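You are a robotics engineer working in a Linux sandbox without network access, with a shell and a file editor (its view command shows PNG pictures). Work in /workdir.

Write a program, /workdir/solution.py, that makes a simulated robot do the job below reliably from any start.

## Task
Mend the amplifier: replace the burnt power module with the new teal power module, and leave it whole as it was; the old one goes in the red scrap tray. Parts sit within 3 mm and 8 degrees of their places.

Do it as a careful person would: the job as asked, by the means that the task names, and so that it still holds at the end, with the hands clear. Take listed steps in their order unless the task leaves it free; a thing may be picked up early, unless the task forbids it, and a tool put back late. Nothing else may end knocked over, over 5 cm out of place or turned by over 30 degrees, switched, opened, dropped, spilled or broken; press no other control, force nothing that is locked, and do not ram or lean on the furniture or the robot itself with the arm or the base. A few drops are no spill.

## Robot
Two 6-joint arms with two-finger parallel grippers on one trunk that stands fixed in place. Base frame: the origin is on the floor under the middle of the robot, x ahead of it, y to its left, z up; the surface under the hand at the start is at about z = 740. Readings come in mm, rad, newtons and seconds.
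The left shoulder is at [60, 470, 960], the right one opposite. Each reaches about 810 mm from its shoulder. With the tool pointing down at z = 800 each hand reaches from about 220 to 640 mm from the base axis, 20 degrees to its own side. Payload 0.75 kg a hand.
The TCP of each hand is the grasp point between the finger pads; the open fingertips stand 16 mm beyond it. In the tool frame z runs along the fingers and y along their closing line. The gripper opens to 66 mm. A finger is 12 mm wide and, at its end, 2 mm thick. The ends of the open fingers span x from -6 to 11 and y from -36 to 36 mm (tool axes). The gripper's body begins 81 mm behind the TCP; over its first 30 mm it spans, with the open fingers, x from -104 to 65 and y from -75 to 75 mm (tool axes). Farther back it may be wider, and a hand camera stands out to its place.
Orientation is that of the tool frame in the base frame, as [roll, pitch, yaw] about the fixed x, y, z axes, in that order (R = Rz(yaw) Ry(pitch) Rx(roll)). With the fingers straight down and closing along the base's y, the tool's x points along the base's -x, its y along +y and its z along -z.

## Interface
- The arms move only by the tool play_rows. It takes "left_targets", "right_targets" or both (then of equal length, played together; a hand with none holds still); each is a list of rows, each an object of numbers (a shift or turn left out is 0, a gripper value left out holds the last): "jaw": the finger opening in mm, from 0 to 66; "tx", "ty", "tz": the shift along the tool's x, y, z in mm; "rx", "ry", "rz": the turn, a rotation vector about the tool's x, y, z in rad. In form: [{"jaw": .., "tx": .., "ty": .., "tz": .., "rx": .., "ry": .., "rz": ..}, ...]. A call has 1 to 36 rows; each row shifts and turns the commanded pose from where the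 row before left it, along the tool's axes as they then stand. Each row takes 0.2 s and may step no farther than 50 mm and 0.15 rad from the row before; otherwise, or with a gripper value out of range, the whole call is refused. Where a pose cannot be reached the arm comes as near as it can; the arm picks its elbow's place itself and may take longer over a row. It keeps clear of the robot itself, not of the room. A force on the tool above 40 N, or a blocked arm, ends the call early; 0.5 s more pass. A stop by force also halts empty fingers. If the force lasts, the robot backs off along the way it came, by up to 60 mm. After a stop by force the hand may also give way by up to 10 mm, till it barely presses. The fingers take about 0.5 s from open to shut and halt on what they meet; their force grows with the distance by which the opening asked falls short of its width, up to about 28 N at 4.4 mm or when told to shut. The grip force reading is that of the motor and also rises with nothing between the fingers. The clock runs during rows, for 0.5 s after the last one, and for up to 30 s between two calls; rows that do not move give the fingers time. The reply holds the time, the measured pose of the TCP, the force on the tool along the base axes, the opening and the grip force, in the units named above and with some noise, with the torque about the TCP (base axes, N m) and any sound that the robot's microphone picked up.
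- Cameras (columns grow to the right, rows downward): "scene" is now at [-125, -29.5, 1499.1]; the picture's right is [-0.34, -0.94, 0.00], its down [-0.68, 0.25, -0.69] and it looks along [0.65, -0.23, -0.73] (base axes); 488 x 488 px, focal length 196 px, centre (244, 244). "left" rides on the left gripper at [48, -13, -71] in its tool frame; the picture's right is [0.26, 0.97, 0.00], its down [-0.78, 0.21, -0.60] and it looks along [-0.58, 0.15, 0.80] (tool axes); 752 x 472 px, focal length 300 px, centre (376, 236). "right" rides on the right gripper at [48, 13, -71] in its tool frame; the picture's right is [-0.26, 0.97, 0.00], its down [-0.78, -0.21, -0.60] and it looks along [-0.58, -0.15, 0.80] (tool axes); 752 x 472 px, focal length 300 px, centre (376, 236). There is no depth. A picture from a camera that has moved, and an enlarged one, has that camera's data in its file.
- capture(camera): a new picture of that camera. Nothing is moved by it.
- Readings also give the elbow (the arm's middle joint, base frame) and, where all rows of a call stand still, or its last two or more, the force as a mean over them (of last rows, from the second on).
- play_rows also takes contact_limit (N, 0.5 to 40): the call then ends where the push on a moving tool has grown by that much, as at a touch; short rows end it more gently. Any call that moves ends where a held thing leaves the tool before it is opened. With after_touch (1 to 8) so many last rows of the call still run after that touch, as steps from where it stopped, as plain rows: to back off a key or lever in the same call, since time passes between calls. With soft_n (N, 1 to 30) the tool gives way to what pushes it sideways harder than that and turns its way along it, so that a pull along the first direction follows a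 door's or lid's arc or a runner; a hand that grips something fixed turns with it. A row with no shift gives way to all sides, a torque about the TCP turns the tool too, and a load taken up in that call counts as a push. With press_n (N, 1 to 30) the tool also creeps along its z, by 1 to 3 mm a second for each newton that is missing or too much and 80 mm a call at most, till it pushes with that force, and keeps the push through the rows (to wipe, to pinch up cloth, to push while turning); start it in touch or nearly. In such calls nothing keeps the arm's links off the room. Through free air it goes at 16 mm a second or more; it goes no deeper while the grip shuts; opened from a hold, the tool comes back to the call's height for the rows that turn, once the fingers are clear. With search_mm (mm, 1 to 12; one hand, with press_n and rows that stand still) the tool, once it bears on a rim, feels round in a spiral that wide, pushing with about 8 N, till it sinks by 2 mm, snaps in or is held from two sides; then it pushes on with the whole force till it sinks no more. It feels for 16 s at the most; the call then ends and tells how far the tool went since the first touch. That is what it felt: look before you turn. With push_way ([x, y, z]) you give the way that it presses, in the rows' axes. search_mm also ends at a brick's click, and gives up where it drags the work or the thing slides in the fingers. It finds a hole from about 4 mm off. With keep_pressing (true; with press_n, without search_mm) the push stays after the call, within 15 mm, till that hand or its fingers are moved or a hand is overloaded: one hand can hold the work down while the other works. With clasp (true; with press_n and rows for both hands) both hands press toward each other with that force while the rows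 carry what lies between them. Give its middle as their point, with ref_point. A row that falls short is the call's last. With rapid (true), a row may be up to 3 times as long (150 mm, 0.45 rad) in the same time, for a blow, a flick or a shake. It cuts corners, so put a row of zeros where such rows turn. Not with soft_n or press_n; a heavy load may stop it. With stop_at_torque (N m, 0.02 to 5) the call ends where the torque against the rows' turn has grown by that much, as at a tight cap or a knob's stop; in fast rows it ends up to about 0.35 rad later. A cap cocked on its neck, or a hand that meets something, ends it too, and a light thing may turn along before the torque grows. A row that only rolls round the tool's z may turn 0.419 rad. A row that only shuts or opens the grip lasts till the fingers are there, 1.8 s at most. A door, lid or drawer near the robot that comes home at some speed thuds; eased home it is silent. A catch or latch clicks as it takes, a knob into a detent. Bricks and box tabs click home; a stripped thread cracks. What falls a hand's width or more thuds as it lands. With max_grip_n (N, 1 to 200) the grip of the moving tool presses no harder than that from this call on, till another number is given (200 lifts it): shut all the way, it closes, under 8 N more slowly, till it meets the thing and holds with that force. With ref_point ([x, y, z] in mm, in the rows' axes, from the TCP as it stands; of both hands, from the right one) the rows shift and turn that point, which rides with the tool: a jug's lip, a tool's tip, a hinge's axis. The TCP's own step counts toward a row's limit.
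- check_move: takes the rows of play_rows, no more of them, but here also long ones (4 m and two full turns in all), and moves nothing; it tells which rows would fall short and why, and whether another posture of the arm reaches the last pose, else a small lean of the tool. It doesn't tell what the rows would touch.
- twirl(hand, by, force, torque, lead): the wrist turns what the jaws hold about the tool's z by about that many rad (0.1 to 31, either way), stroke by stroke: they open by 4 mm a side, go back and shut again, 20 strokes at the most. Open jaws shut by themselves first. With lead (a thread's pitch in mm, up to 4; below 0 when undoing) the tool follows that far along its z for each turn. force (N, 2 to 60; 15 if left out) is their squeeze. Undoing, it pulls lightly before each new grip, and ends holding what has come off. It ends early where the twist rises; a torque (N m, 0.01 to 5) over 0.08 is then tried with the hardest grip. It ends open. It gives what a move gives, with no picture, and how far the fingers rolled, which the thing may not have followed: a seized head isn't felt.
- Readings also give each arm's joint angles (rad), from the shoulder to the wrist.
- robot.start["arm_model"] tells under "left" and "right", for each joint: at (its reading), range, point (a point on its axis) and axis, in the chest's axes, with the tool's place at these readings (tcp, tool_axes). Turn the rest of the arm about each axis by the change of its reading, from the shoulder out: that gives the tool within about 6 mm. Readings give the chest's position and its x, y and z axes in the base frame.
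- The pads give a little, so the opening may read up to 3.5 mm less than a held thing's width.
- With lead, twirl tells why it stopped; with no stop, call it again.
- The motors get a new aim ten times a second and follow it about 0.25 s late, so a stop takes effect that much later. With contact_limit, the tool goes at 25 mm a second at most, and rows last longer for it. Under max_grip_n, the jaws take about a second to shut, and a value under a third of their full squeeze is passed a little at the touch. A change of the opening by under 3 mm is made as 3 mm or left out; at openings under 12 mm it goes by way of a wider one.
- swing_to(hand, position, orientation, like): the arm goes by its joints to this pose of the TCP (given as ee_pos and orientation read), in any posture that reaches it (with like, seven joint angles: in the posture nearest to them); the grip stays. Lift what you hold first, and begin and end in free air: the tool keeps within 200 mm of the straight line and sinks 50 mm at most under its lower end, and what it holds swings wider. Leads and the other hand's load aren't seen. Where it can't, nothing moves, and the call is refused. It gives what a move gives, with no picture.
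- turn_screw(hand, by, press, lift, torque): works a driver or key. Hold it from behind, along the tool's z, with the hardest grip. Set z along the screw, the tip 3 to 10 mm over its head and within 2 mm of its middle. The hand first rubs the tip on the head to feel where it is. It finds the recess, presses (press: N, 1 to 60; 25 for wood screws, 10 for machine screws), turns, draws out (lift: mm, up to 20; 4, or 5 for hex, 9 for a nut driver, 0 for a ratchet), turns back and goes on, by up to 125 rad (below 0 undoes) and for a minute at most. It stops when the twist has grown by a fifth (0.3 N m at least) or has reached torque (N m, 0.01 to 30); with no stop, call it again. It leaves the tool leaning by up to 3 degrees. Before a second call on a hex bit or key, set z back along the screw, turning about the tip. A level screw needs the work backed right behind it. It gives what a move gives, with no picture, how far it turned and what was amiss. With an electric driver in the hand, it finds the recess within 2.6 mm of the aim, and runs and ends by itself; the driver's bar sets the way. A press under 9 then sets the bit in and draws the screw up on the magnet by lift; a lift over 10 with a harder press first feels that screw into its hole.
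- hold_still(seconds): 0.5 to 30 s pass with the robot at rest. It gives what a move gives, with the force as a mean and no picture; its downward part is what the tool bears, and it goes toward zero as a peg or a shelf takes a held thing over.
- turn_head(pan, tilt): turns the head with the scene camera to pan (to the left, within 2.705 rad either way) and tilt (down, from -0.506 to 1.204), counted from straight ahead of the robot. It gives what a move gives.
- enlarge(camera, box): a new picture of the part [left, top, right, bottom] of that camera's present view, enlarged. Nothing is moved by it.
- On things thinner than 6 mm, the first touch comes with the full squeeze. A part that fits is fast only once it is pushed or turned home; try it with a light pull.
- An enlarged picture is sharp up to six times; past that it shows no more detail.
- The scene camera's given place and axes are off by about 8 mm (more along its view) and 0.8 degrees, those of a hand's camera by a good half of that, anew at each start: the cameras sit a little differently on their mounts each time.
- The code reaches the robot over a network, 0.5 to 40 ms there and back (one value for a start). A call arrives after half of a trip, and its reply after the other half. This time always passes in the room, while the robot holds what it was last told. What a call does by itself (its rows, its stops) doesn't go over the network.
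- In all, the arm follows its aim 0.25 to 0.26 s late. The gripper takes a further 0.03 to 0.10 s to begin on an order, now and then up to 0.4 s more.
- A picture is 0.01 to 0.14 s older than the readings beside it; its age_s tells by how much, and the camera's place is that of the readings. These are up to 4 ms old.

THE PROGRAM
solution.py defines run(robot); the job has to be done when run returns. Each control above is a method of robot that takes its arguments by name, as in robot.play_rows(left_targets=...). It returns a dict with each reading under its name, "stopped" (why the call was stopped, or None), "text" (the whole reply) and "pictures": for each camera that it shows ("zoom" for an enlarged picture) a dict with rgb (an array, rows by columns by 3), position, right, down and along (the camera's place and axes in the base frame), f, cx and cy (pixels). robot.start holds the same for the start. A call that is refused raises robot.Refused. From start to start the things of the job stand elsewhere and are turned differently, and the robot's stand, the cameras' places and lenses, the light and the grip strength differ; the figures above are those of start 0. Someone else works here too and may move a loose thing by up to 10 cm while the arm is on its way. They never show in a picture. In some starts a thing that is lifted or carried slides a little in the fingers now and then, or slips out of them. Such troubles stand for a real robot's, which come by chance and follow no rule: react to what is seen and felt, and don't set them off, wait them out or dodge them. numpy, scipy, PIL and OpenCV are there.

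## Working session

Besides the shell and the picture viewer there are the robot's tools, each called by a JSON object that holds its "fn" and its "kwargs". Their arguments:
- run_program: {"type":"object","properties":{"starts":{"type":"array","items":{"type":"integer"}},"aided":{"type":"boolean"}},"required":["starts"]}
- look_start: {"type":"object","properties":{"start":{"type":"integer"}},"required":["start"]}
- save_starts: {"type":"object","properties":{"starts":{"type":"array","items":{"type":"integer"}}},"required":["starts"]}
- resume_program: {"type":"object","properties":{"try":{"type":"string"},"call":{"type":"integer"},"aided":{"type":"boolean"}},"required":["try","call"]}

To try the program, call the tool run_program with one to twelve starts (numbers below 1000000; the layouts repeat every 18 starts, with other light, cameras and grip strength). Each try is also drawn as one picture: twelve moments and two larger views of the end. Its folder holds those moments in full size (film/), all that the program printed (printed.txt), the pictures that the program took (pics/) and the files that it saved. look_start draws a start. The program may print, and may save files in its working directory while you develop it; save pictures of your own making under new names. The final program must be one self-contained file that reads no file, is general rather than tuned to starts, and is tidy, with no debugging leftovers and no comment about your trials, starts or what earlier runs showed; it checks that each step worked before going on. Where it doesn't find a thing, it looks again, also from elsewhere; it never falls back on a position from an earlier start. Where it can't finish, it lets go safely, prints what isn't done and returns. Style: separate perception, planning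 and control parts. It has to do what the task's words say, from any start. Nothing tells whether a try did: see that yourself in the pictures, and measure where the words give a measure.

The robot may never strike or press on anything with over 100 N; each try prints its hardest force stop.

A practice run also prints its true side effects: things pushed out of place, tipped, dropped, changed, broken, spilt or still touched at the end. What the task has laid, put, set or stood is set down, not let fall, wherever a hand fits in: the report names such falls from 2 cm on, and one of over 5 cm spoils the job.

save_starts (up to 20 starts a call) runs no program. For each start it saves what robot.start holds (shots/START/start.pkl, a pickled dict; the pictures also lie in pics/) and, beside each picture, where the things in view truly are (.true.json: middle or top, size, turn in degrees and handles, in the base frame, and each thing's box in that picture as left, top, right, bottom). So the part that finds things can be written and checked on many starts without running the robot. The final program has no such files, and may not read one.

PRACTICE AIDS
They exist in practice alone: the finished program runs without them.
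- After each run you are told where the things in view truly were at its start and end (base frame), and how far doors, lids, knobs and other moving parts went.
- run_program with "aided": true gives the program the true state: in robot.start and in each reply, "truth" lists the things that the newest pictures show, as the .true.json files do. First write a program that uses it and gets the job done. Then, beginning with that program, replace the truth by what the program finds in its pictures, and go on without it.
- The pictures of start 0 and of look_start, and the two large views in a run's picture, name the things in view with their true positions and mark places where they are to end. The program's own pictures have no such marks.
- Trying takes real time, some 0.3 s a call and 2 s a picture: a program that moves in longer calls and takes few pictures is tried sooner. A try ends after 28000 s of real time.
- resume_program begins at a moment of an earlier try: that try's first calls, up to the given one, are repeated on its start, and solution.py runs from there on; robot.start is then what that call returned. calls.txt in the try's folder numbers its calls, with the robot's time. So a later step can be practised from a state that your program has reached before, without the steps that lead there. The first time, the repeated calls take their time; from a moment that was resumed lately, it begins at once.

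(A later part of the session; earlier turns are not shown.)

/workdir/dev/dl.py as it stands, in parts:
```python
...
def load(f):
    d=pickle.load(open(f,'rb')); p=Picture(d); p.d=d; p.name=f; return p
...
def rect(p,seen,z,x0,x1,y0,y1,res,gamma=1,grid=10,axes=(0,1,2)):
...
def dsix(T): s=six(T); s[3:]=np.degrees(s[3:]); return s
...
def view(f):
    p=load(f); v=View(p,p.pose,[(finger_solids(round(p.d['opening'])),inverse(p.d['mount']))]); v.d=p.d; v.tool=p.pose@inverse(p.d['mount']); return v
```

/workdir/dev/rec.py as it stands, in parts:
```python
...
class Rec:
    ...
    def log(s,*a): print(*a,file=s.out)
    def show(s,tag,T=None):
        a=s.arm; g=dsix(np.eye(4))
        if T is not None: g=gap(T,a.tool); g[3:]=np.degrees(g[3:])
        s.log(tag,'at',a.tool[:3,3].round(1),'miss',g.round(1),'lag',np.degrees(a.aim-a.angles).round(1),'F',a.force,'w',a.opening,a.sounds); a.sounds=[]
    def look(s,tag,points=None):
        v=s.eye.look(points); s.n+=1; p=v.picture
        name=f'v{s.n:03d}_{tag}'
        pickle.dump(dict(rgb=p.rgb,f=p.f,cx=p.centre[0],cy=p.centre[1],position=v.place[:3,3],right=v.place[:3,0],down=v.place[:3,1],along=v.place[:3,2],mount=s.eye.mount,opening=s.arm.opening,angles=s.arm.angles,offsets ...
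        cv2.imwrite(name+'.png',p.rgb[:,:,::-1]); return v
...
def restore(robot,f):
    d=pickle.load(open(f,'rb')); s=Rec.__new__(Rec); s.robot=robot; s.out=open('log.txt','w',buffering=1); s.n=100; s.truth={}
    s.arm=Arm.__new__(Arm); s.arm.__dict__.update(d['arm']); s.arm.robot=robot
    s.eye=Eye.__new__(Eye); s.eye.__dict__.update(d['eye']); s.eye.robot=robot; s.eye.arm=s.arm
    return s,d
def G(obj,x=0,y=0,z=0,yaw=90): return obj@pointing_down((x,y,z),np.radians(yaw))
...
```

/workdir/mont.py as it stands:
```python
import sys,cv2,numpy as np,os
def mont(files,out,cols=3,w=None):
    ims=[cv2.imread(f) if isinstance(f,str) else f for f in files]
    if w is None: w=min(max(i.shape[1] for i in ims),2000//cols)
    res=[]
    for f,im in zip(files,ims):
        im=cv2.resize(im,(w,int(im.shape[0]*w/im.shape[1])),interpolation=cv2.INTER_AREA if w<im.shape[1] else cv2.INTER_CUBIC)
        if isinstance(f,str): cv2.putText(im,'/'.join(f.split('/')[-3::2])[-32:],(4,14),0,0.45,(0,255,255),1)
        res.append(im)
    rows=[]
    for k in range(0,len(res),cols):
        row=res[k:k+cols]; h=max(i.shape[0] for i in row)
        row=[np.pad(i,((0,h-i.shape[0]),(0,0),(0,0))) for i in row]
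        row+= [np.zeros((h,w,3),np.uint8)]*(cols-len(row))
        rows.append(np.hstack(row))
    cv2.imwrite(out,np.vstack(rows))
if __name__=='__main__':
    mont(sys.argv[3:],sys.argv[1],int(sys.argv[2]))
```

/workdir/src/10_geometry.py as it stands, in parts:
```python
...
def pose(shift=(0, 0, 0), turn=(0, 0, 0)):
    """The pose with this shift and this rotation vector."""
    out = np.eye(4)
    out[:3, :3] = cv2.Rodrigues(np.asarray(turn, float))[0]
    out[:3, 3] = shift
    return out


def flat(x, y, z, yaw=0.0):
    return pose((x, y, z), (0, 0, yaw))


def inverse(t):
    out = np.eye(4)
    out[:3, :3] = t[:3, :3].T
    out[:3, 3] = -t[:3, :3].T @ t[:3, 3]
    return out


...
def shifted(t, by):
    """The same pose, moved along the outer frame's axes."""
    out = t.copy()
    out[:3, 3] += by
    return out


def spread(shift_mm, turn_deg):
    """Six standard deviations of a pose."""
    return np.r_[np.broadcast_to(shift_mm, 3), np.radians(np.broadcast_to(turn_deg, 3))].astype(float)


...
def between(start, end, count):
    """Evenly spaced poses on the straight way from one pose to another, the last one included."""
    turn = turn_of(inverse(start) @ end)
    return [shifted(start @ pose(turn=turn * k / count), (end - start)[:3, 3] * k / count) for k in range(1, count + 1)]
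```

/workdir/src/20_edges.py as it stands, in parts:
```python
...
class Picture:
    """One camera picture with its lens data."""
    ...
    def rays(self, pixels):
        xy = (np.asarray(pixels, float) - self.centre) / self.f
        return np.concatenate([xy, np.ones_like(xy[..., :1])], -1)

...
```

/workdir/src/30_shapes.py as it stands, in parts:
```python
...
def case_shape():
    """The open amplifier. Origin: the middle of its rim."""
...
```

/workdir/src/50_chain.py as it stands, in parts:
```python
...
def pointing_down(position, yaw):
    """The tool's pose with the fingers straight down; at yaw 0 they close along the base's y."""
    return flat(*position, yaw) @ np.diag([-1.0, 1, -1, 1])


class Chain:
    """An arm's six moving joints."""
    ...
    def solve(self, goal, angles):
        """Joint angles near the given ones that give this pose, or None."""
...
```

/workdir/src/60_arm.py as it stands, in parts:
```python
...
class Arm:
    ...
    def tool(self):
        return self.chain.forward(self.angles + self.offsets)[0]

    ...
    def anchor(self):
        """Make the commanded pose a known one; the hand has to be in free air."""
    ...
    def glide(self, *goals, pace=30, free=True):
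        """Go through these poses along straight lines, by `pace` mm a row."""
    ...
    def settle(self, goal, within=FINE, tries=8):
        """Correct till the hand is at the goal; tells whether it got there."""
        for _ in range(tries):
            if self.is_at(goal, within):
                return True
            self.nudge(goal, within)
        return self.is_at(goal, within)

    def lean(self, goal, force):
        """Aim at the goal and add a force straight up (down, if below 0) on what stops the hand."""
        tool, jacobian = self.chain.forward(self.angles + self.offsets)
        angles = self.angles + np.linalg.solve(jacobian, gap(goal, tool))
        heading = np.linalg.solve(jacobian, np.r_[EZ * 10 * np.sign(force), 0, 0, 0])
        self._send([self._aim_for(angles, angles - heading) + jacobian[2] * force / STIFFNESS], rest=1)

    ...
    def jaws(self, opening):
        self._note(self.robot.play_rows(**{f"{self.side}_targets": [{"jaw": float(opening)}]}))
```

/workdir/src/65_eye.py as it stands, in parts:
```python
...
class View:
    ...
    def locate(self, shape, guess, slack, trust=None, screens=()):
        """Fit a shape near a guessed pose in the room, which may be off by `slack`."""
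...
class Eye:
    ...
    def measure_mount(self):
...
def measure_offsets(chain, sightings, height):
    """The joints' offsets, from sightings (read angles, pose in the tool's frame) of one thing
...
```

View /workdir/tmp/m.png

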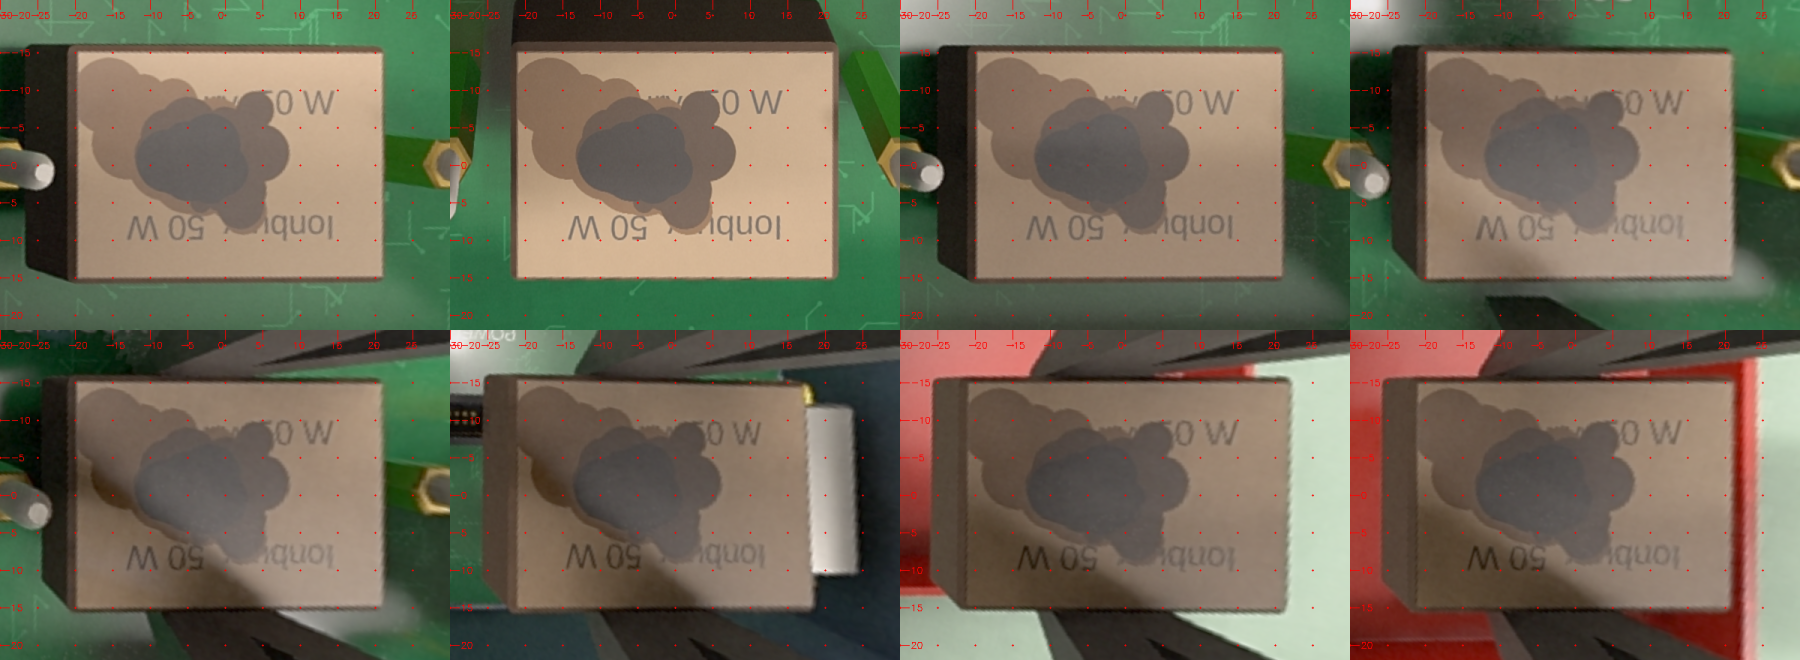

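```bash
cd /workdir && cat > dev/t10.py <<'E'
from dl import *
st=pickle.load(open('shots/4/start.pkl','rb'))
for s in ('left','right'): print(s,np.degrees(st['arm_model'][s]['range']).round().tolist())
case=flat(394.4,-32.3,801); ims=[]
for n in (107,109,111):
    v=view(f'runs/014_start4/v{n}_case.pkl')
    f=v.locate(case_shape(),case,spread(3,1),spread(10,3)); print(f.share,dsix(f.pose), inverse(f.seen)[:3,3])
    for z in (-10,-20): ims.append(rect(v.picture,f.seen,z,-60,60,0,90,0.25,gamma=.7))
mont(ims[::2]+ims[1::2],'tmp/m.png',6,320)
E
PYTHONPATH=$PYTHONPATH:dev python3 dev/t10.py
```

```text
left [[-175.0, 175.0], [-104.0, 70.0], [0.0, 0.0], [2.0, 178.0], [-175.0, 175.0], [-105.0, 126.0], [-175.0, 175.0]]
right [[-175.0, 175.0], [-104.0, 70.0], [0.0, 0.0], [2.0, 178.0], [-175.0, 175.0], [-105.0, 126.0], [-175.0, 175.0]]
0.9291399441704995 [393.95 -31.92 801.87  -0.07  -0.45   0.25] [ -12.24 -149.19  164.27]
0.9985993012704484 [395.05 -32.22 800.74  -0.13  -0.     0.25] [-103.56  -38.31  136.06]
0.9872340425531915 [394.42 -32.36 801.26  -0.02  -0.2    0.33] [-14.66 -95.18 107.15]
```

View /workdir/tmp/m.png

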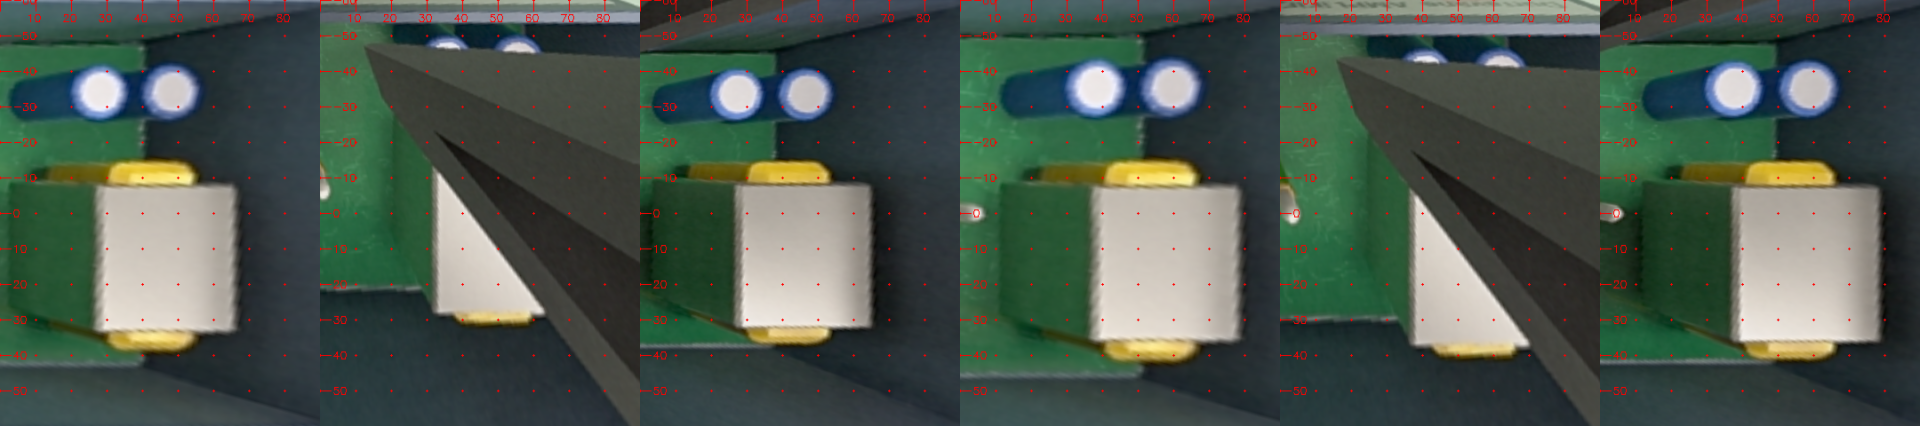

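```bash
cd /workdir && cut -c1-170 runs/015_start4/log.txt; head -20 runs/014_start4/log.txt | cut -c1-170; tail -3 runs/013_start4/calls.txt | cut -c1-200; sed -n 84,92p runs/015_start4/calls.txt | cut -c1-160
```

```text
True
pre at [395.8 -51.7 775.3] miss [ 0.4  0.4  1.   0.2 -0.1  0. ] lag [-0.1 -0.  -2.   0.3  1.2 -0.4] F [ -8.6 -10.6   0.6] w 50.2 []
grip at [396.3 -51.8 775.5] miss [-0.1  0.5  0.8  0.2 -0.1  0.1] lag [-0.  -0.1 -1.9  0.3  1.1 -0.4] F [-6.5 -8.5  2. ] w 30.7 []
up at [396.  -50.7 780.2] miss [ 0.1 -0.6 -4.   0.  -0.2  0.1] lag [-0.1 -3.4 -1.7  0.1  0.7 -0.4] F [  6.8   9.  -12.1] w 30.7 []
   case 0.98 [395.96 -21.97 804.    -2.36  -0.13   0.19]
up at [395.7 -50.8 782.8] miss [ 0.5 -0.5 -6.6  0.2 -0.4  0.2] lag [-0.1 -3.5 -1.5  0.   0.3 -0.4] F [  1.    1.9 -12.1] w 30.7 []
   case 0.92 [395.4  -21.32 805.63  -3.79   0.07   0.33]
up at [395.7 -50.3 785.8] miss [ 0.5 -1.  -9.5  0.  -0.4  0.1] lag [-0.1 -3.6 -1.5 -0.1  0.4 -0.3] F [  2.1   2.9 -13.7] w 30.7 []
   case 0.96 [395.63 -19.53 807.38  -5.08  -0.11  -0.  ]
up at [395.7 -50.1 787.4] miss [  0.5  -1.2 -11.1   0.   -0.4   0.1] lag [-0.1 -3.7 -1.4 -0.1  0.6 -0.3] F [  1.7   3.  -13.1] w 30.7 []
   case 0.91 [395.18 -18.85 808.26  -6.29  -0.04   0.12]
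up at [395.7 -49.8 791.1] miss [  0.4  -1.5 -14.8   0.   -0.4   0.1] lag [-0.1 -3.7 -1.3 -0.1  0.4 -0.3] F [  1.9   4.1 -12.5] w 30.7 []
   case 0.91 [395.29 -17.63 810.71  -7.57  -0.03   0.45]
up at [395.6 -50.  794.1] miss [  0.6  -1.3 -17.8   0.   -0.4   0.1] lag [-0.1 -3.7 -1.4 -0.1  0.5 -0.3] F [  1.9   3.9 -12.5] w 30.7 []
   case 0.89 [395.1  -16.97 812.55  -8.88  -0.19   0.37]
up at [395.5 -50.1 796.7] miss [  0.7  -1.2 -20.4   0.1  -0.4   0.1] lag [-0.1 -3.7 -1.4  0.   0.4 -0.3] F [  1.8   4.3 -13.5] w 30.7 []
   case 0.86 [394.75 -16.22 813.91 -10.3   -0.45   0.33]
up at [397.8 -47.6 810.3] miss [ -1.6  -3.7 -34.1  -0.7   0.1   0.1] lag [-0.1 -2.8 -1.  -0.1  0.1 -0.2] F [ 0.8  2.5 -5.8] w 30.7 ['pop']
   case 0.45 [395.13 -15.27 801.21  -5.39  -1.37  -2.82]
True
pre at [395.9 -51.3 775.3] miss [ 0.3  0.   1.   0.2 -0.1  0.1] lag [-0.1 -0.  -1.8  0.3  1.1 -0.2] F [ -9.6 -11.9   2.3] w 50.2 []
grip at [396.2 -51.5 775.4] miss [-0.   0.2  0.9  0.2 -0.6  0.1] lag [ 0.1 -0.3 -1.4 -0.1  0.5  0. ] F [ -9.1 -12.2   1.3] w 30.7 []
pull 1.0 at [395.  -51.7 775.8] miss [ 1.1  0.2 -0.4  0.2 -0.2  0. ] lag [-0.2 -2.8 -1.7  0.2  0.6 -0.3] F [  4.8   4.9 -10.4] w 30.7 []
pull 3.0 at [395.  -51.7 776.2] miss [ 1.1  0.2 -0.8  0.2 -0.2  0. ] lag [-0.2 -3.  -1.7  0.2  0.5 -0.3] F [ -1.    1.1 -11.3] w 30.7 []
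pull 5.0 at [395.  -51.6 776.7] miss [ 1.1  0.1 -1.3  0.1 -0.3  0. ] lag [-0.1 -3.2 -1.8  0.1  0.5 -0.1] F [ -0.3   0.1 -12.6] w 30.7 []
pull 7.0 at [395.6 -51.3 778.2] miss [ 0.5 -0.2 -2.8  0.1 -0.2  0. ] lag [-0.1 -3.4 -1.8  0.2  0.3 -0.2] F [ -0.3   0.  -11.7] w 30.7 []
pull 9.0 at [396.  -50.9 778.8] miss [ 0.1 -0.6 -3.4 -0.  -0.2  0. ] lag [-0.1 -3.6 -1.7  0.1  0.3 -0.1] F [  1.    1.7 -12.3] w 30.7 []
pull 11.0 at [397.3 -49.5 781.8] miss [-1.1 -2.  -6.4 -0.1 -0.   0. ] lag [-0.1 -3.8 -1.3  0.2 -0.1 -0.2] F [  1.    1.2 -11. ] w 30.7 []
near at [ 470.  -293.7  774.6] miss [-3.  -2.3 -7.6 -0.   0.5 -0.3] lag [ 0.1 -0.1 -0.3  0.2  0.  -0.2] F [2.8 0.8 3.6] w 30.7 ['pop']
set 2 at [ 467.4 -295.   768.6] miss [-0.4 -1.  -1.6 -0.   0.1 -0.3] lag [ 0.   0.3 -0.2  0.2 -0.1 -0. ] F [-3.  -0.7  7.8] w 30.7 []
set 5 at [ 467.6 -295.   768.4] miss [-0.6 -1.  -1.4 -0.   0.2 -0.3] lag [ 0.   0.5 -0.1  0.3  0.  -0. ] F [ 2.5  1.6 13.2] w 30.7 []
81 90.3 s enlarge
82 91.1 s play_rows
83 92.2 s play_rows
84 93.8 s play_rows
85 94.7 s play_rows
86 95.6 s play_rows
87 96.5 s play_rows
88 97.5 s play_rows
89 98.4 s play_rows
90 99.3 s play_rows
91 100.3 s play_rows
92 101.2 s play_rows
```

```bash
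cd /workdir && ls runs/015_start4/film runs/013_start4/film | head -40; python3 -c "
import cv2;print(cv2.imread('runs/013_start4/film.png').shape)"
```

```text
runs/013_start4/film:
00_0s.png
01_5s.png
02_17s.png
03_23s.png
04_34s.png
05_42s.png
06_57s.png
07_62s.png
08_73s.png
09_79s.png
10_90s.png
11_92s.png

runs/015_start4/film:
00_91s.png
01_91s.png
02_97s.png
03_97s.png
04_102s.png
05_102s.png
06_108s.png
07_108s.png
08_115s.png
09_115s.png
10_116s.png
11_116s.png
(1000, 1280, 3)
```

```bash
cd /workdir && python3 - <<'E'
import cv2,numpy as np
from mont import mont
ims=[cv2.imread('runs/013_start4/film/'+f) for f in ('00_0s.png','02_17s.png','06_57s.png','11_92s.png')]
print(ims[0].shape)
mont(ims,'tmp/m.png',2,700)
E
```

```text
(400, 640, 3)
```

View /workdir/tmp/m.png

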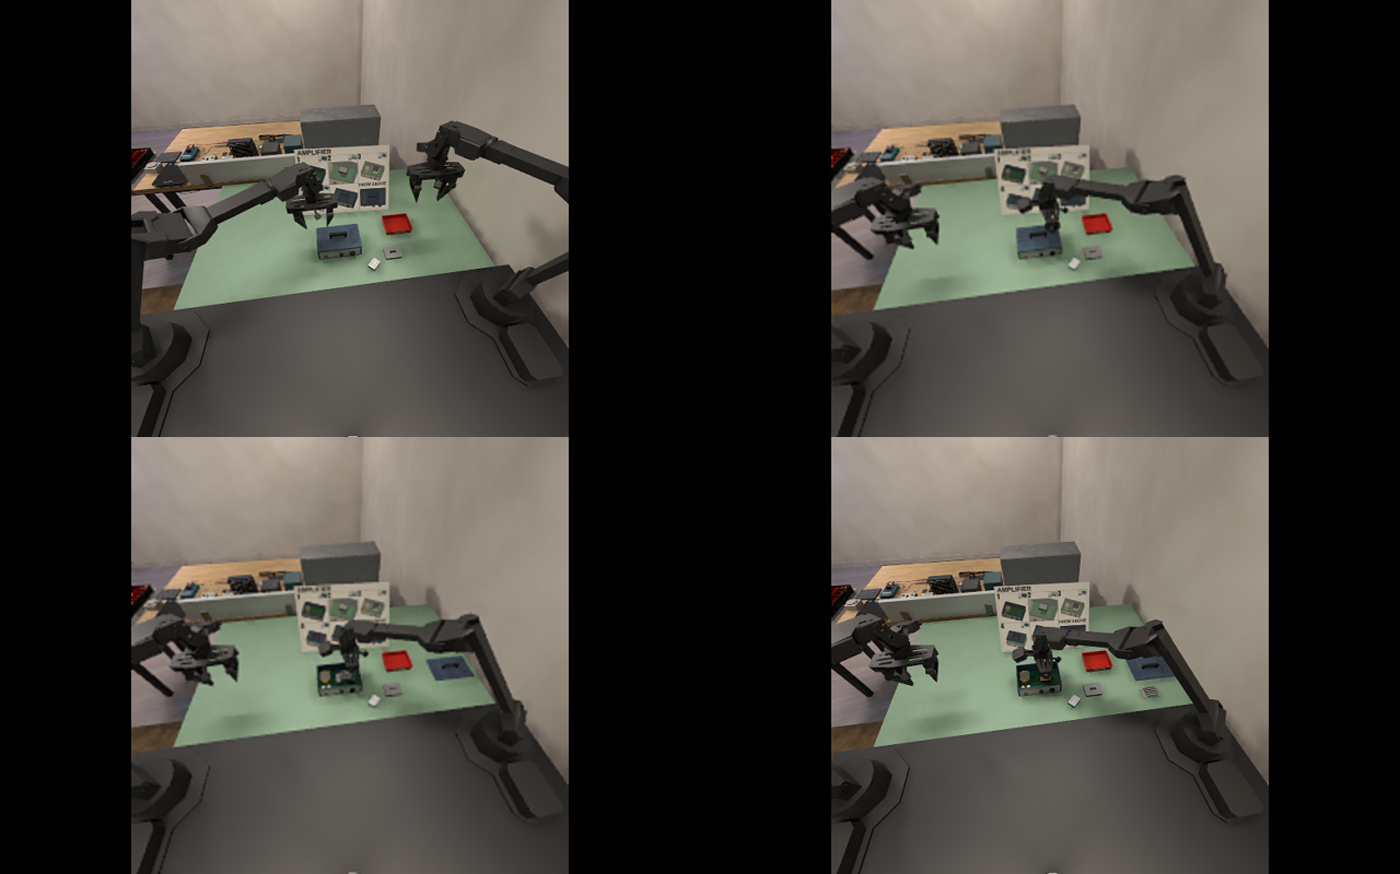

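```bash
cd /workdir && cat >> dev/rec.py <<'E'
def other(x,robot,start,side='left'):
    """a second recorder for the other arm, after a resume"""
    class R: pass
    now=robot.play_rows(**{side+'_targets':[{}]}); r=R(); r.start={**start,**{k:v for k,v in now.items() if k!='pictures'}}
    s=Rec.__new__(Rec); s.robot=robot; s.out=x.out; s.n=200
    s.arm=Arm(r,side); s.arm.robot=robot
    r.start=start; a0=Arm(r,side); s.eye=Eye(r,a0); s.eye.robot=robot; s.eye.arm=s.arm
    return s
def scene(robot,name,box=(180,170,320,310)):
    cv2.imwrite(name+'.png',robot.enlarge(camera='scene',box=list(box))['pictures']['zoom']['rgb'][:,:,::-1])
def slant(case,x,y,z,az,th):
    return case@pointing_down((x,y,z),np.radians(az))@pose(turn=(0,-np.radians(th),0))
E
cat > dev/e8.py <<'E'
import sys; sys.path.insert(0,'/workdir/dev')
from rec import *
def run(robot):
    x,d=restore(robot,'/workdir/runs/013_start4/state.pkl'); a=x.arm; case=d['case']
    a.glide(G(case,0,-50,90),G(case,0,-220,100))
    y=other(x,robot,pickle.load(open('/workdir/shots/4/start.pkl','rb'))); b=y.arm
    b.anchor(); b.glide(pointing_down([330,300,900],0)); x.log('mount',y.eye.measure_mount(),y.eye.mount[:3,3])
    S=[]; c=case
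    for n,T in enumerate((G(case,-80,20,110,0),G(case,-40,80,90,-45),G(case,0,110,90,-90),slant(case,-70,110,70,-60,25))):
        b.glide(T); v=y.look('case'); f=v.locate(case_shape(),c,spread(10,2.5) if n==0 else spread(4,1),spread(30,8))
        S.append((b.angles,y.eye.mount@f.seen)); b.offsets,c,res=measure_offsets(b.chain,S,800)
        x.log('case',f.share,f.count,dsix(c),np.degrees(b.offsets),res[:-6].round(1))
    T=slant(c,-58.5,40,0,-60,60)@pose((-12.5,0,5))
    b.glide(shifted(T,[0,0,50])); y.look('hover'); b.jaws(0); b.glide(shifted(T,[0,0,20]),pace=10); b.settle(shifted(T,[0,0,20]),FAIR); y.show('hover',T)
    b.glide(shifted(T,[0,0,5]),pace=6); y.show('near',T)
    for F in (2,6,10): b.lean(T,-F); y.show(f'press {F}',T)
    y.look('pressed'); scene(robot,'s1')
    burnt=case@flat(0,-28,-28); T=G(burnt,0,2.8,3)
    a.glide(G(case,0,-60,60),shifted(T,[0,0,40])); a.settle(shifted(T,[0,0,40]),FAIR); x.show('above',T); scene(robot,'s2')
    v=x.look('case'); f=v.locate(case_shape(),case,spread(3,1.5),spread(10,4)); x.log('   case',round(f.share,2),dsix(case),dsix(f.pose))
    a.glide(T,pace=10); x.log(a.settle(T)); x.show('pre',T)
    a.jaws(0); x.show('grip',T); scene(robot,'s3')
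    T=a.tool
    for F in range(2,26,2):
        a.lean(T,F); heard=bool(a.sounds); x.show(f'up {F}',T)
        v=x.look('up'); f=v.locate(case_shape(),case,spread(3,1.5),spread(10,4)); case=f.pose; x.log('   case',round(f.share,2),dsix(case))
        if heard or a.tool[2,3]>T[2,3]+12: break
E
cp dev/e8.py solution.py; PYTHONPATH=$PYTHONPATH:dev python3 -c "
from rec import *
print(slant(np.eye(4),0,0,0,0,60))"
```

```text
[[-0.5   0.    0.87  0.  ]
 [ 0.    1.    0.    0.  ]
 [-0.87  0.   -0.5   0.  ]
 [ 0.    0.    0.    1.  ]]
```

{"fn": "resume_program", "kwargs": {"try": "013_start4", "call": 83, "aided": true}}

```text
start 4: the program crashed; ended at 111 s after 16 calls; force stops 0; side effects: none; picture: runs/016_start4/film.png
truly, at the start (base frame, mm): teal power module middle [288.0, -157.0, 750.0], turned 135.0 degrees; amplifier lid middle [405.0, -30.0, 810.0], turned -90.0 degrees; red scrap tray top [475.0, -300.0, 744.0], turned -90.0 degrees; amplifier middle [399.0, -30.0, 770.0], turned -90.0 degrees; module carrier middle [335.0, -245.0, 746.0], turned -90.0 degrees; red scrap tray middle [475.0, -300.0, 753.0], turned -90.0 degrees; leaflet middle [685.0, -87.0, 873.0], turned -94.0 degrees
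truly, at the end (base frame, mm): teal power module middle [288.0, -157.0, 750.0], turned 135.0 degrees; heat sink middle [289.0, -472.0, 750.0], turned -90.0 degrees; amplifier lid middle [408.0, -524.0, 756.0], turned -91.0 degrees; burnt power module middle [405.0, -57.0, 762.0], turned -90.0 degrees; red scrap tray top [475.0, -300.0, 744.0], turned -90.0 degrees; amplifier middle [399.0, -29.0, 770.0], turned -90.0 degrees; module carrier middle [335.0, -245.0, 746.0], turned -90.0 degrees; red scrap tray middle [475.0, -300.0, 753.0], turned -90.0 degrees; leaflet middle [685.0, -87.0, 873.0], turned -94.0 degrees
Traceback (most recent call last):
  File "solution.py", line 14, in run
    b.glide(shifted(T,[0,0,50])); y.look('hover'); b.jaws(0); b.glide(shifted(T,[0,0,20]),pace=10); b.settle(shifted(T,[0,0,20]),FAIR); y.show('hover',T)
    ~~~~~~~^^^^^^^^^^^^^^^^^^^^^
  File "/workdir/src/60_arm.py", line 106, in glide
    raise Trouble("a pose is out of the arm's reach")
dl.Trouble: a pose is out of the arm's reach
```

```bash
cd /workdir && cut -c1-200 runs/016_start4/log.txt; cat > dev/t11.py <<'E'
from rec import *
st=pickle.load(open('shots/4/start.pkl','rb'))
ch=Chain(st['arm_model']['left'],np.round(st['chest position']))
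for az,th in((-60,60),(-60,45),(-90,60),(-90,50),(-90,70),(-75,50),(-30,60),(-100,60)):
  for ax in (355,455):
    case=flat(ax,-30,800); T=slant(case,-58.5,40,0,az,th)@pose((-12.5,0,5))
    q=ch.solve(G(case,0,110,90,-90),np.radians([50,20,70,0,80,50]))
    for P in between(G(case,0,110,90,-90),shifted(T,[0,0,50]),20)+[T]:
        q=ch.solve(P,q) if q is not None else None
    print(az,th,ax,None if q is None else np.degrees(q).round())
E
PYTHONPATH=$PYTHONPATH:dev python3 dev/t11.py
```

```text
mount True [ 43.73 -16.42 -72.85]
case 0.9692307692307692 260 [409.6  -36.31 800.     0.     0.    -0.4 ] [ 0.    0.24 -0.09  0.63 -1.72 -0.  ] [ 0.  0. -0. -0. -0. -0.]
case 0.9016734238211991 235 [405.47 -36.95 800.     0.     0.    -1.34] [-0.    0.51 -1.08  1.32 -0.39 -0.97] [ 0.7  1.3 -1.9 -1.1 -4.4 -0.2 -0.7 -1.3  1.9  1.1  2.5  0.2]
case 0.9898813854841133 348 [403.47 -32.2  800.     0.     0.    -0.39] [-0.01 -0.24  0.2   1.48 -0.69 -0.08] [ 1.1  1.6 -1.7 -1.8 -5.7 -0.  -0.9 -0.6  2.3  0.5  1.2  0.3 -0.2 -0.7 -0.2  0.6  0.8 -0.3
case 0.9372780210984861 305 [406.31 -33.07 800.     0.     0.    -0.15] [-0.    0.34 -0.87  1.3  -0.12  0.21] [ 2.9  1.3 -2.2 -2.5 -5.2 -0.1 -0.2  0.1  2.1 -0.3  1.7  0.3 -0.  -0.1 -0.2 -0.3  1.2 -0.2
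-60 60 355 None
-60 60 455 [  51.   39.  105.  163.   26. -169.]
-60 45 355 [  64.   31.  111. -161.    8.  164.]
-60 45 455 [ 52.  38.  97.  90.   6. -96.]
-90 60 355 [  52.   36.  113.  121.   39. -150.]
-90 60 455 [  42.   44.   95.   99.   41. -131.]
-90 50 355 [  53.   34.  109.  103.   28. -130.]
-90 50 455 [  43.   42.   91.   79.   34. -111.]
-90 70 355 [  50.   40.  114.  130.   52. -160.]
-90 70 455 [  40.   47.   96.  111.   51. -144.]
-75 50 355 [  58.   32.  113.  137.   19. -150.]
-75 50 455 [  47.   39.   97.   99.   21. -118.]
-30 60 355 [  76.   38.  110. -111.   42.  145.]
-30 60 455 [  63.   41.  101. -120.   33.  142.]
-100 60 355 [  49.   39.  108.  104.   44. -142.]
-100 60 455 [  39.   47.   88.   86.   49. -126.]
```

```bash
cd /workdir && cat > dev/t11.py <<'E'
from rec import *
st=pickle.load(open('shots/0/start.pkl','rb'))
p=Picture(st['pictures']['scene'])
for px in ((100,357),(400,307),(454,391)):
    r=p.pose[:3,:3]@p.rays(px); print([(p.pose[:3,3]+r*(z-p.pose[2,3])/r[2]).round() for z in (740,800,833)])
ch=Chain(st['arm_model']['left'],np.round(st['chest position'])); print(ch.points)
for az,th in((-30,55),(-30,50),(-20,50),(-35,55),(-10,50),(-20,60)):
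  for ax in (355,455):
    case=flat(ax,-30,800); T=slant(case,-58.5,40,0,az,th)@pose((-12.5,0,5))
    S=G(case,-80,60,100,az); q=ch.solve(S,np.radians([50,20,70,0,80,50])); m=9
    for P in between(S,shifted(T,[0,0,50]),20)+[T]:
        q=ch.solve(P,q) if q is not None else None; m=min(m,q[4])
    print(az,th,ax,None if q is None else np.degrees(q).round(),np.degrees(m).round())
E
PYTHONPATH=$PYTHONPATH:dev python3 dev/t11.py
```

```text
[array([213., 376., 740.]), array([186., 344., 800.]), array([171., 326., 833.])]
[array([   2., -751.,  740.]), array([  -8., -694.,  800.]), array([ -13., -662.,  833.])]
[array([-264., -674.,  740.]), array([-253., -623.,  800.]), array([-247., -595.,  833.])]
[[  60.   470.   911.9]
 [  60.   470.   960. ]
 [ 174.2  310.9 1195. ]
 [ 290.2  149.3 1174.8]
 [ 348.2   68.5 1164.8]
 [ 347.3   69.5 1060. ]]
-30 55 355 [  75.   36.  109. -104.   36.  137.] 31.0
-30 55 455 [  62.   40.   99. -110.   27.  131.] 24.0
-30 50 355 [ 74.  35. 107. -94.  32. 127.] 31.0
-30 50 455 [ 61.  40.  97. -95.  23. 116.] 23.0
-20 50 355 [ 76.  37. 102. -82.  40. 123.] 40.0
-20 50 455 [ 64.  42.  92. -82.  32. 112.] 32.0
-35 55 355 [  73.   35.  111. -113.   33.  141.] 27.0
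-35 55 455 [  60.   40.  101. -120.   24.  138.] 19.0
-10 50 355 [ 77.  40.  96. -72.  48. 121.] 48.0
-10 50 455 [ 66.  44.  87. -73.  41. 110.] 41.0
-20 60 355 [ 78.  40. 104. -96.  48. 138.] 41.0
-20 60 455 [  66.   44.   96. -102.   39.  133.] 34.0
```

```bash
cd /workdir && cat > dev/t11.py <<'E'
from rec import *
ims=[]
for n in (0,2):
  st=pickle.load(open(f'shots/{n}/start.pkl','rb'))
  p=Picture(st['pictures']['scene'])
  ims.append(rect(p,inverse(p.pose),833,-200,700,-800,800,2,gamma=.7,grid=100))
mont(ims,'tmp/m.png',2,800)
E
PYTHONPATH=$PYTHONPATH:dev python3 dev/t11.py
```

```text
(no output)
```

View /workdir/tmp/m.png

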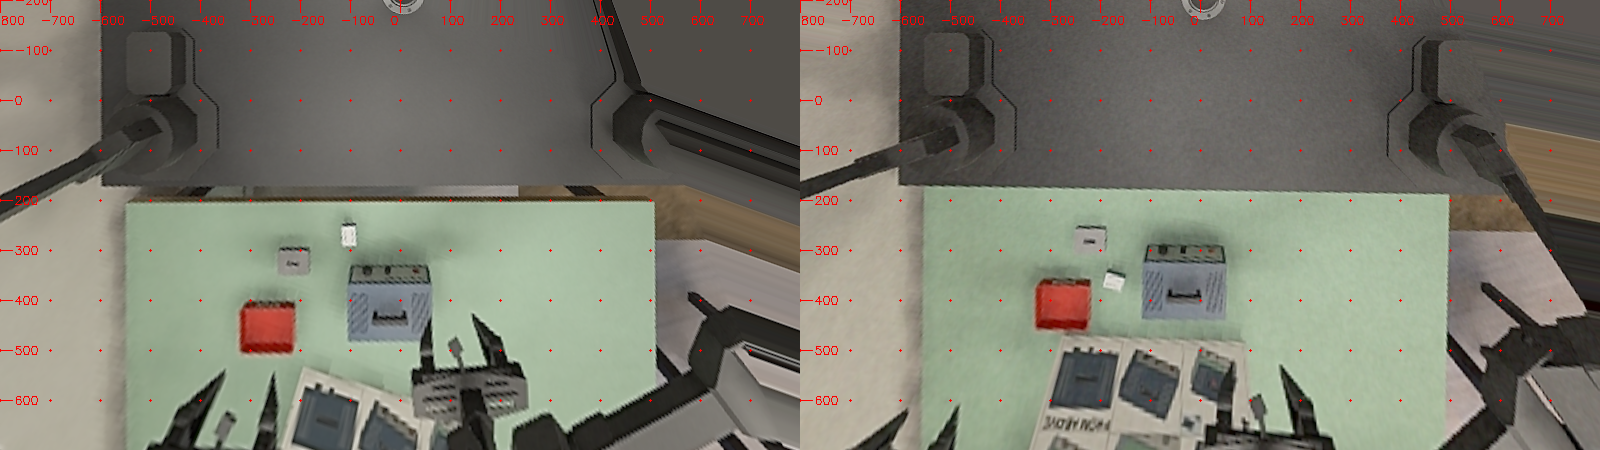

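```bash
cd /workdir && cat > dev/e8.py <<'E'
import sys; sys.path.insert(0,'/workdir/dev')
from rec import *
def run(robot):
    x,d=restore(robot,'/workdir/runs/013_start4/state.pkl'); a=x.arm; case=d['case']
    a.glide(G(case,0,-50,90),G(case,0,-220,100))
    y=other(x,robot,pickle.load(open('/workdir/shots/4/start.pkl','rb'))); b=y.arm
    b.anchor(); b.glide(pointing_down([330,300,900],0)); x.log('mount',y.eye.measure_mount(),y.eye.mount[:3,3])
    S=[]; c=case
    for n,T in enumerate((G(case,-20,100,100,-70),G(case,0,50,60,-90),G(case,-50,20,80,-10),slant(case,-80,60,80,-30,20))):
        b.glide(T); v=y.look('case'); f=v.locate(case_shape(),c,spread(10,2.5) if n==0 else spread(4,1),spread(30,8))
        S.append((b.angles,y.eye.mount@f.seen)); b.offsets,c,res=measure_offsets(b.chain,S,800)
        x.log('case',f.share,f.count,dsix(c),np.degrees(b.offsets),res[:-6].round(1))
    H=slant(c,-58.5,45,0,-30,52)@pose((-12.5,0,4)); W=shifted(H,[-25,70,45])
    b.glide(W); y.look('hover'); b.jaws(0)
    burnt=case@flat(0,-28,-28); T=G(burnt,0,2.8,3)
    a.glide(G(case,0,-60,60),shifted(T,[0,0,40])); a.settle(shifted(T,[0,0,40]),FAIR); x.show('above',T)
    a.glide(T,pace=10); x.log(a.settle(T)); x.show('pre',T)
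    a.jaws(0); x.show('grip',T); scene(robot,'s1')
    b.glide(shifted(H,[0,0,20]),pace=15); b.settle(shifted(H,[0,0,20]),FAIR); y.show('hover',H)
    b.glide(shifted(H,[0,0,5]),pace=6); y.show('near',H)
    for F in (2,6,10): b.lean(H,-F); y.show(f'press {F}',H)
    y.look('pressed'); scene(robot,'s2')
    T=a.tool
    for F in range(2,26,2):
        a.lean(T,F); heard=bool(a.sounds); x.show(f'up {F}',T)
        v=x.look('up'); f=v.locate(case_shape(),case,spread(3,1.5),spread(10,4)); case=f.pose; x.log('   case',round(f.share,2),dsix(case))
        if heard or a.tool[2,3]>T[2,3]+12: break
E
cp dev/e8.py solution.py
```

```text
(no output)
```

{"fn": "resume_program", "kwargs": {"try": "013_start4", "call": 83, "aided": true}}

```text
start 4: the program ran to its end; ended at 137 s after 49 calls; force stops 0; side effects: amp burnt is still touched; amp case is still touched; picture: runs/017_start4/film.png
truly, at the start (base frame, mm): teal power module middle [288.0, -157.0, 750.0], turned 135.0 degrees; amplifier lid middle [405.0, -30.0, 810.0], turned -90.0 degrees; red scrap tray top [475.0, -300.0, 744.0], turned -90.0 degrees; amplifier middle [399.0, -30.0, 770.0], turned -90.0 degrees; module carrier middle [335.0, -245.0, 746.0], turned -90.0 degrees; red scrap tray middle [475.0, -300.0, 753.0], turned -90.0 degrees; leaflet middle [685.0, -87.0, 873.0], turned -94.0 degrees
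truly, at the end (base frame, mm): teal power module middle [288.0, -157.0, 750.0], turned 135.0 degrees; heat sink middle [289.0, -472.0, 750.0], turned -90.0 degrees; amplifier lid middle [408.0, -524.0, 756.0], turned -91.0 degrees; burnt power module middle [409.0, -50.0, 781.0], turned -91.0 degrees; red scrap tray top [475.0, -300.0, 744.0], turned -90.0 degrees; amplifier middle [399.0, -29.0, 770.0], turned -90.0 degrees; module carrier middle [335.0, -245.0, 746.0], turned -90.0 degrees; red scrap tray middle [475.0, -300.0, 753.0], turned -90.0 degrees; leaflet middle [685.0, -87.0, 873.0], turned -94.0 degrees
```

```bash
cd /workdir && d=$(ls -d runs/* | tail -1); cut -c1-220 $d/log.txt; python3 mont.py tmp/m.png 3 $d/s1.png $d/s2.png $d/v206*.png $d/v201*.png $d/v205*.png $(ls $d/v1*up.png | tail -1)
```

```text
mount True [ 43.73 -16.42 -72.85]
case 0.9424526511137125 263 [403.61 -32.15 800.     0.     0.    -0.29] [ 0.   -0.09 -0.16  1.53 -0.31  0.  ] [ 0. -0.  0. -0.  0. -0.]
case 0.9067291115205721 302 [404.29 -32.01 800.     0.     0.    -0.18] [ 0.   -0.09 -0.18  1.46 -0.32  0.17] [ 0.  -0.1 -0.1 -0.1  0.4 -0.2 -0.   0.1  0.1  0.1 -0.3  0.2]
case 1.0 276 [404.3  -31.63 800.     0.     0.    -0.39] [ 0.   -0.2  -0.03  1.39 -0.41  0.05] [ 0.2  0.1 -0.5 -0.1  0.8 -0.5 -0.1  0.3 -0.4  0.1  0.1 -0.1 -0.2 -0.4  1.  -0.4 -0.4  0.7]
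case 0.9223744292237442 219 [404.78 -33.65 800.     0.     0.    -0.94] [-0.    0.4  -1.08  1.37  0.04 -0.54] [-0.3  0.9 -0.5 -0.2  0.9 -0.3 -0.5 -0.3  0.4  0.   0.1  0.1 -0.8 -0.   1.7 -0.5 -0.3  0.8  2.6 -0.5 -3.3 -1.6
above at [395.8 -51.2 815.5] miss [  0.3  -0.1 -39.2   0.1  -0.1   0.2] lag [-0.1 -0.2 -1.2  0.4  0.3 -0.6] F [ -9.9 -12.4   1.6] w 50.2 []
True
pre at [396.  -51.8 775.7] miss [ 0.2  0.5  0.6  0.2 -0.1 -0.1] lag [-0.1 -0.2 -1.3  0.3  0.6  0.1] F [ -9.6 -12.1   2.2] w 50.2 []
grip at [396.4 -51.9 775.8] miss [-0.2  0.6  0.4  0.2 -0.3  0.1] lag [ 0.  -0.3 -1.1  0.2  0.4  0.1] F [-7.3 -8.8  4. ] w 30.7 []
hover at [354.9   6.8 825.5] miss [  1.4  -0.  -18.1  -0.1   0.    0.1] lag [-0.  -0.2 -0.6 -0.4  0.4  0.4] F [-3.   7.5  4.5] w 0.0 []
near at [355.5   7.1 810.8] miss [ 0.9 -0.3 -3.4 -0.   0.1  0.3] lag [ 0.  -0.3 -0.8  0.4  0.5 -0.3] F [-3.5  7.6  5.6] w 0.0 []
press 2 at [356.9   6.2 810. ] miss [-0.5  0.5 -2.6  0.2  0.4  0. ] lag [-0.   0.2 -0.6  0.4  0.2 -0.1] F [-5.  10.   8.8] w 0.0 []
press 6 at [357.2   6.2 809.9] miss [-0.8  0.5 -2.5  0.4  0.2 -0.2] lag [ 0.   0.6 -0.4  0.5 -0.1 -0.4] F [-5.3  9.3 11.7] w 0.0 []
press 10 at [357.3   6.2 809.9] miss [-0.9  0.5 -2.5  0.3  0.3 -0.2] lag [-0.   1.1 -0.1  0.5 -0.4 -0.1] F [-3.9  6.4 14.4] w 0.0 []
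up 2 at [396.5 -51.7 775.9] miss [-0.1 -0.1 -0.1 -0.1 -0.2  0.2] lag [ 0.  -3.  -1.2  0.   0.4  0. ] F [  1.8   2.8 -11.4] w 30.7 []
   case 0.99 [396.36 -24.74 801.02  -0.06  -0.04   0.15]
up 4 at [396.4 -51.5 776.4] miss [ 0.  -0.3 -0.6 -0.1 -0.2  0.2] lag [-0.  -3.2 -1.3  0.   0.4  0. ] F [ -2.1  -0.7 -12.8] w 30.7 []
   case 0.99 [396.21 -24.55 801.21  -0.04  -0.08   0.18]
up 6 at [396.7 -51.5 777. ] miss [-0.3 -0.3 -1.2 -0.1 -0.1  0.2] lag [-0.  -3.4 -1.4  0.1  0.4  0. ] F [  9.4  11.2 -11.4] w 30.7 []
   case 0.91 [396.24 -24.56 800.83  -0.03  -0.26   0.38]
up 8 at [396.9 -51.4 777.2] miss [-0.5 -0.4 -1.4 -0.1 -0.1  0.2] lag [-0.  -3.7 -1.4  0.1  0.3  0. ] F [  6.6   8.8 -13.2] w 30.7 []
   case 0.95 [396.42 -24.45 800.82  -0.07  -0.19   0.55]
up 10 at [397.2 -51.2 777.7] miss [-0.8 -0.6 -1.9 -0.2 -0.1  0.2] lag [ 0.  -3.8 -1.5  0.1  0.4  0.1] F [  5.5   5.6 -13.9] w 30.7 []
   case 0.92 [396.68 -24.33 800.96   0.01  -0.23   0.61]
up 12 at [397.1 -51.2 778.5] miss [-0.7 -0.6 -2.7 -0.2 -0.1  0.2] lag [ 0.  -4.  -1.6  0.1  0.3  0.1] F [ -2.4  -2.2 -14.7] w 30.7 []
   case 0.96 [396.63 -24.39 801.19   0.01  -0.18   0.65]
up 14 at [400.9 -45.1 794.5] miss [ -4.5  -6.7 -18.7  -1.5   0.9   0.2] lag [-0.1 -3.  -0.8  0.1 -0.2 -0.1] F [ 3.   4.9 -6.1] w 30.7 ['pop']
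   case 0.95 [397.01 -24.21 801.18  -0.05  -0.17   0.53]
```

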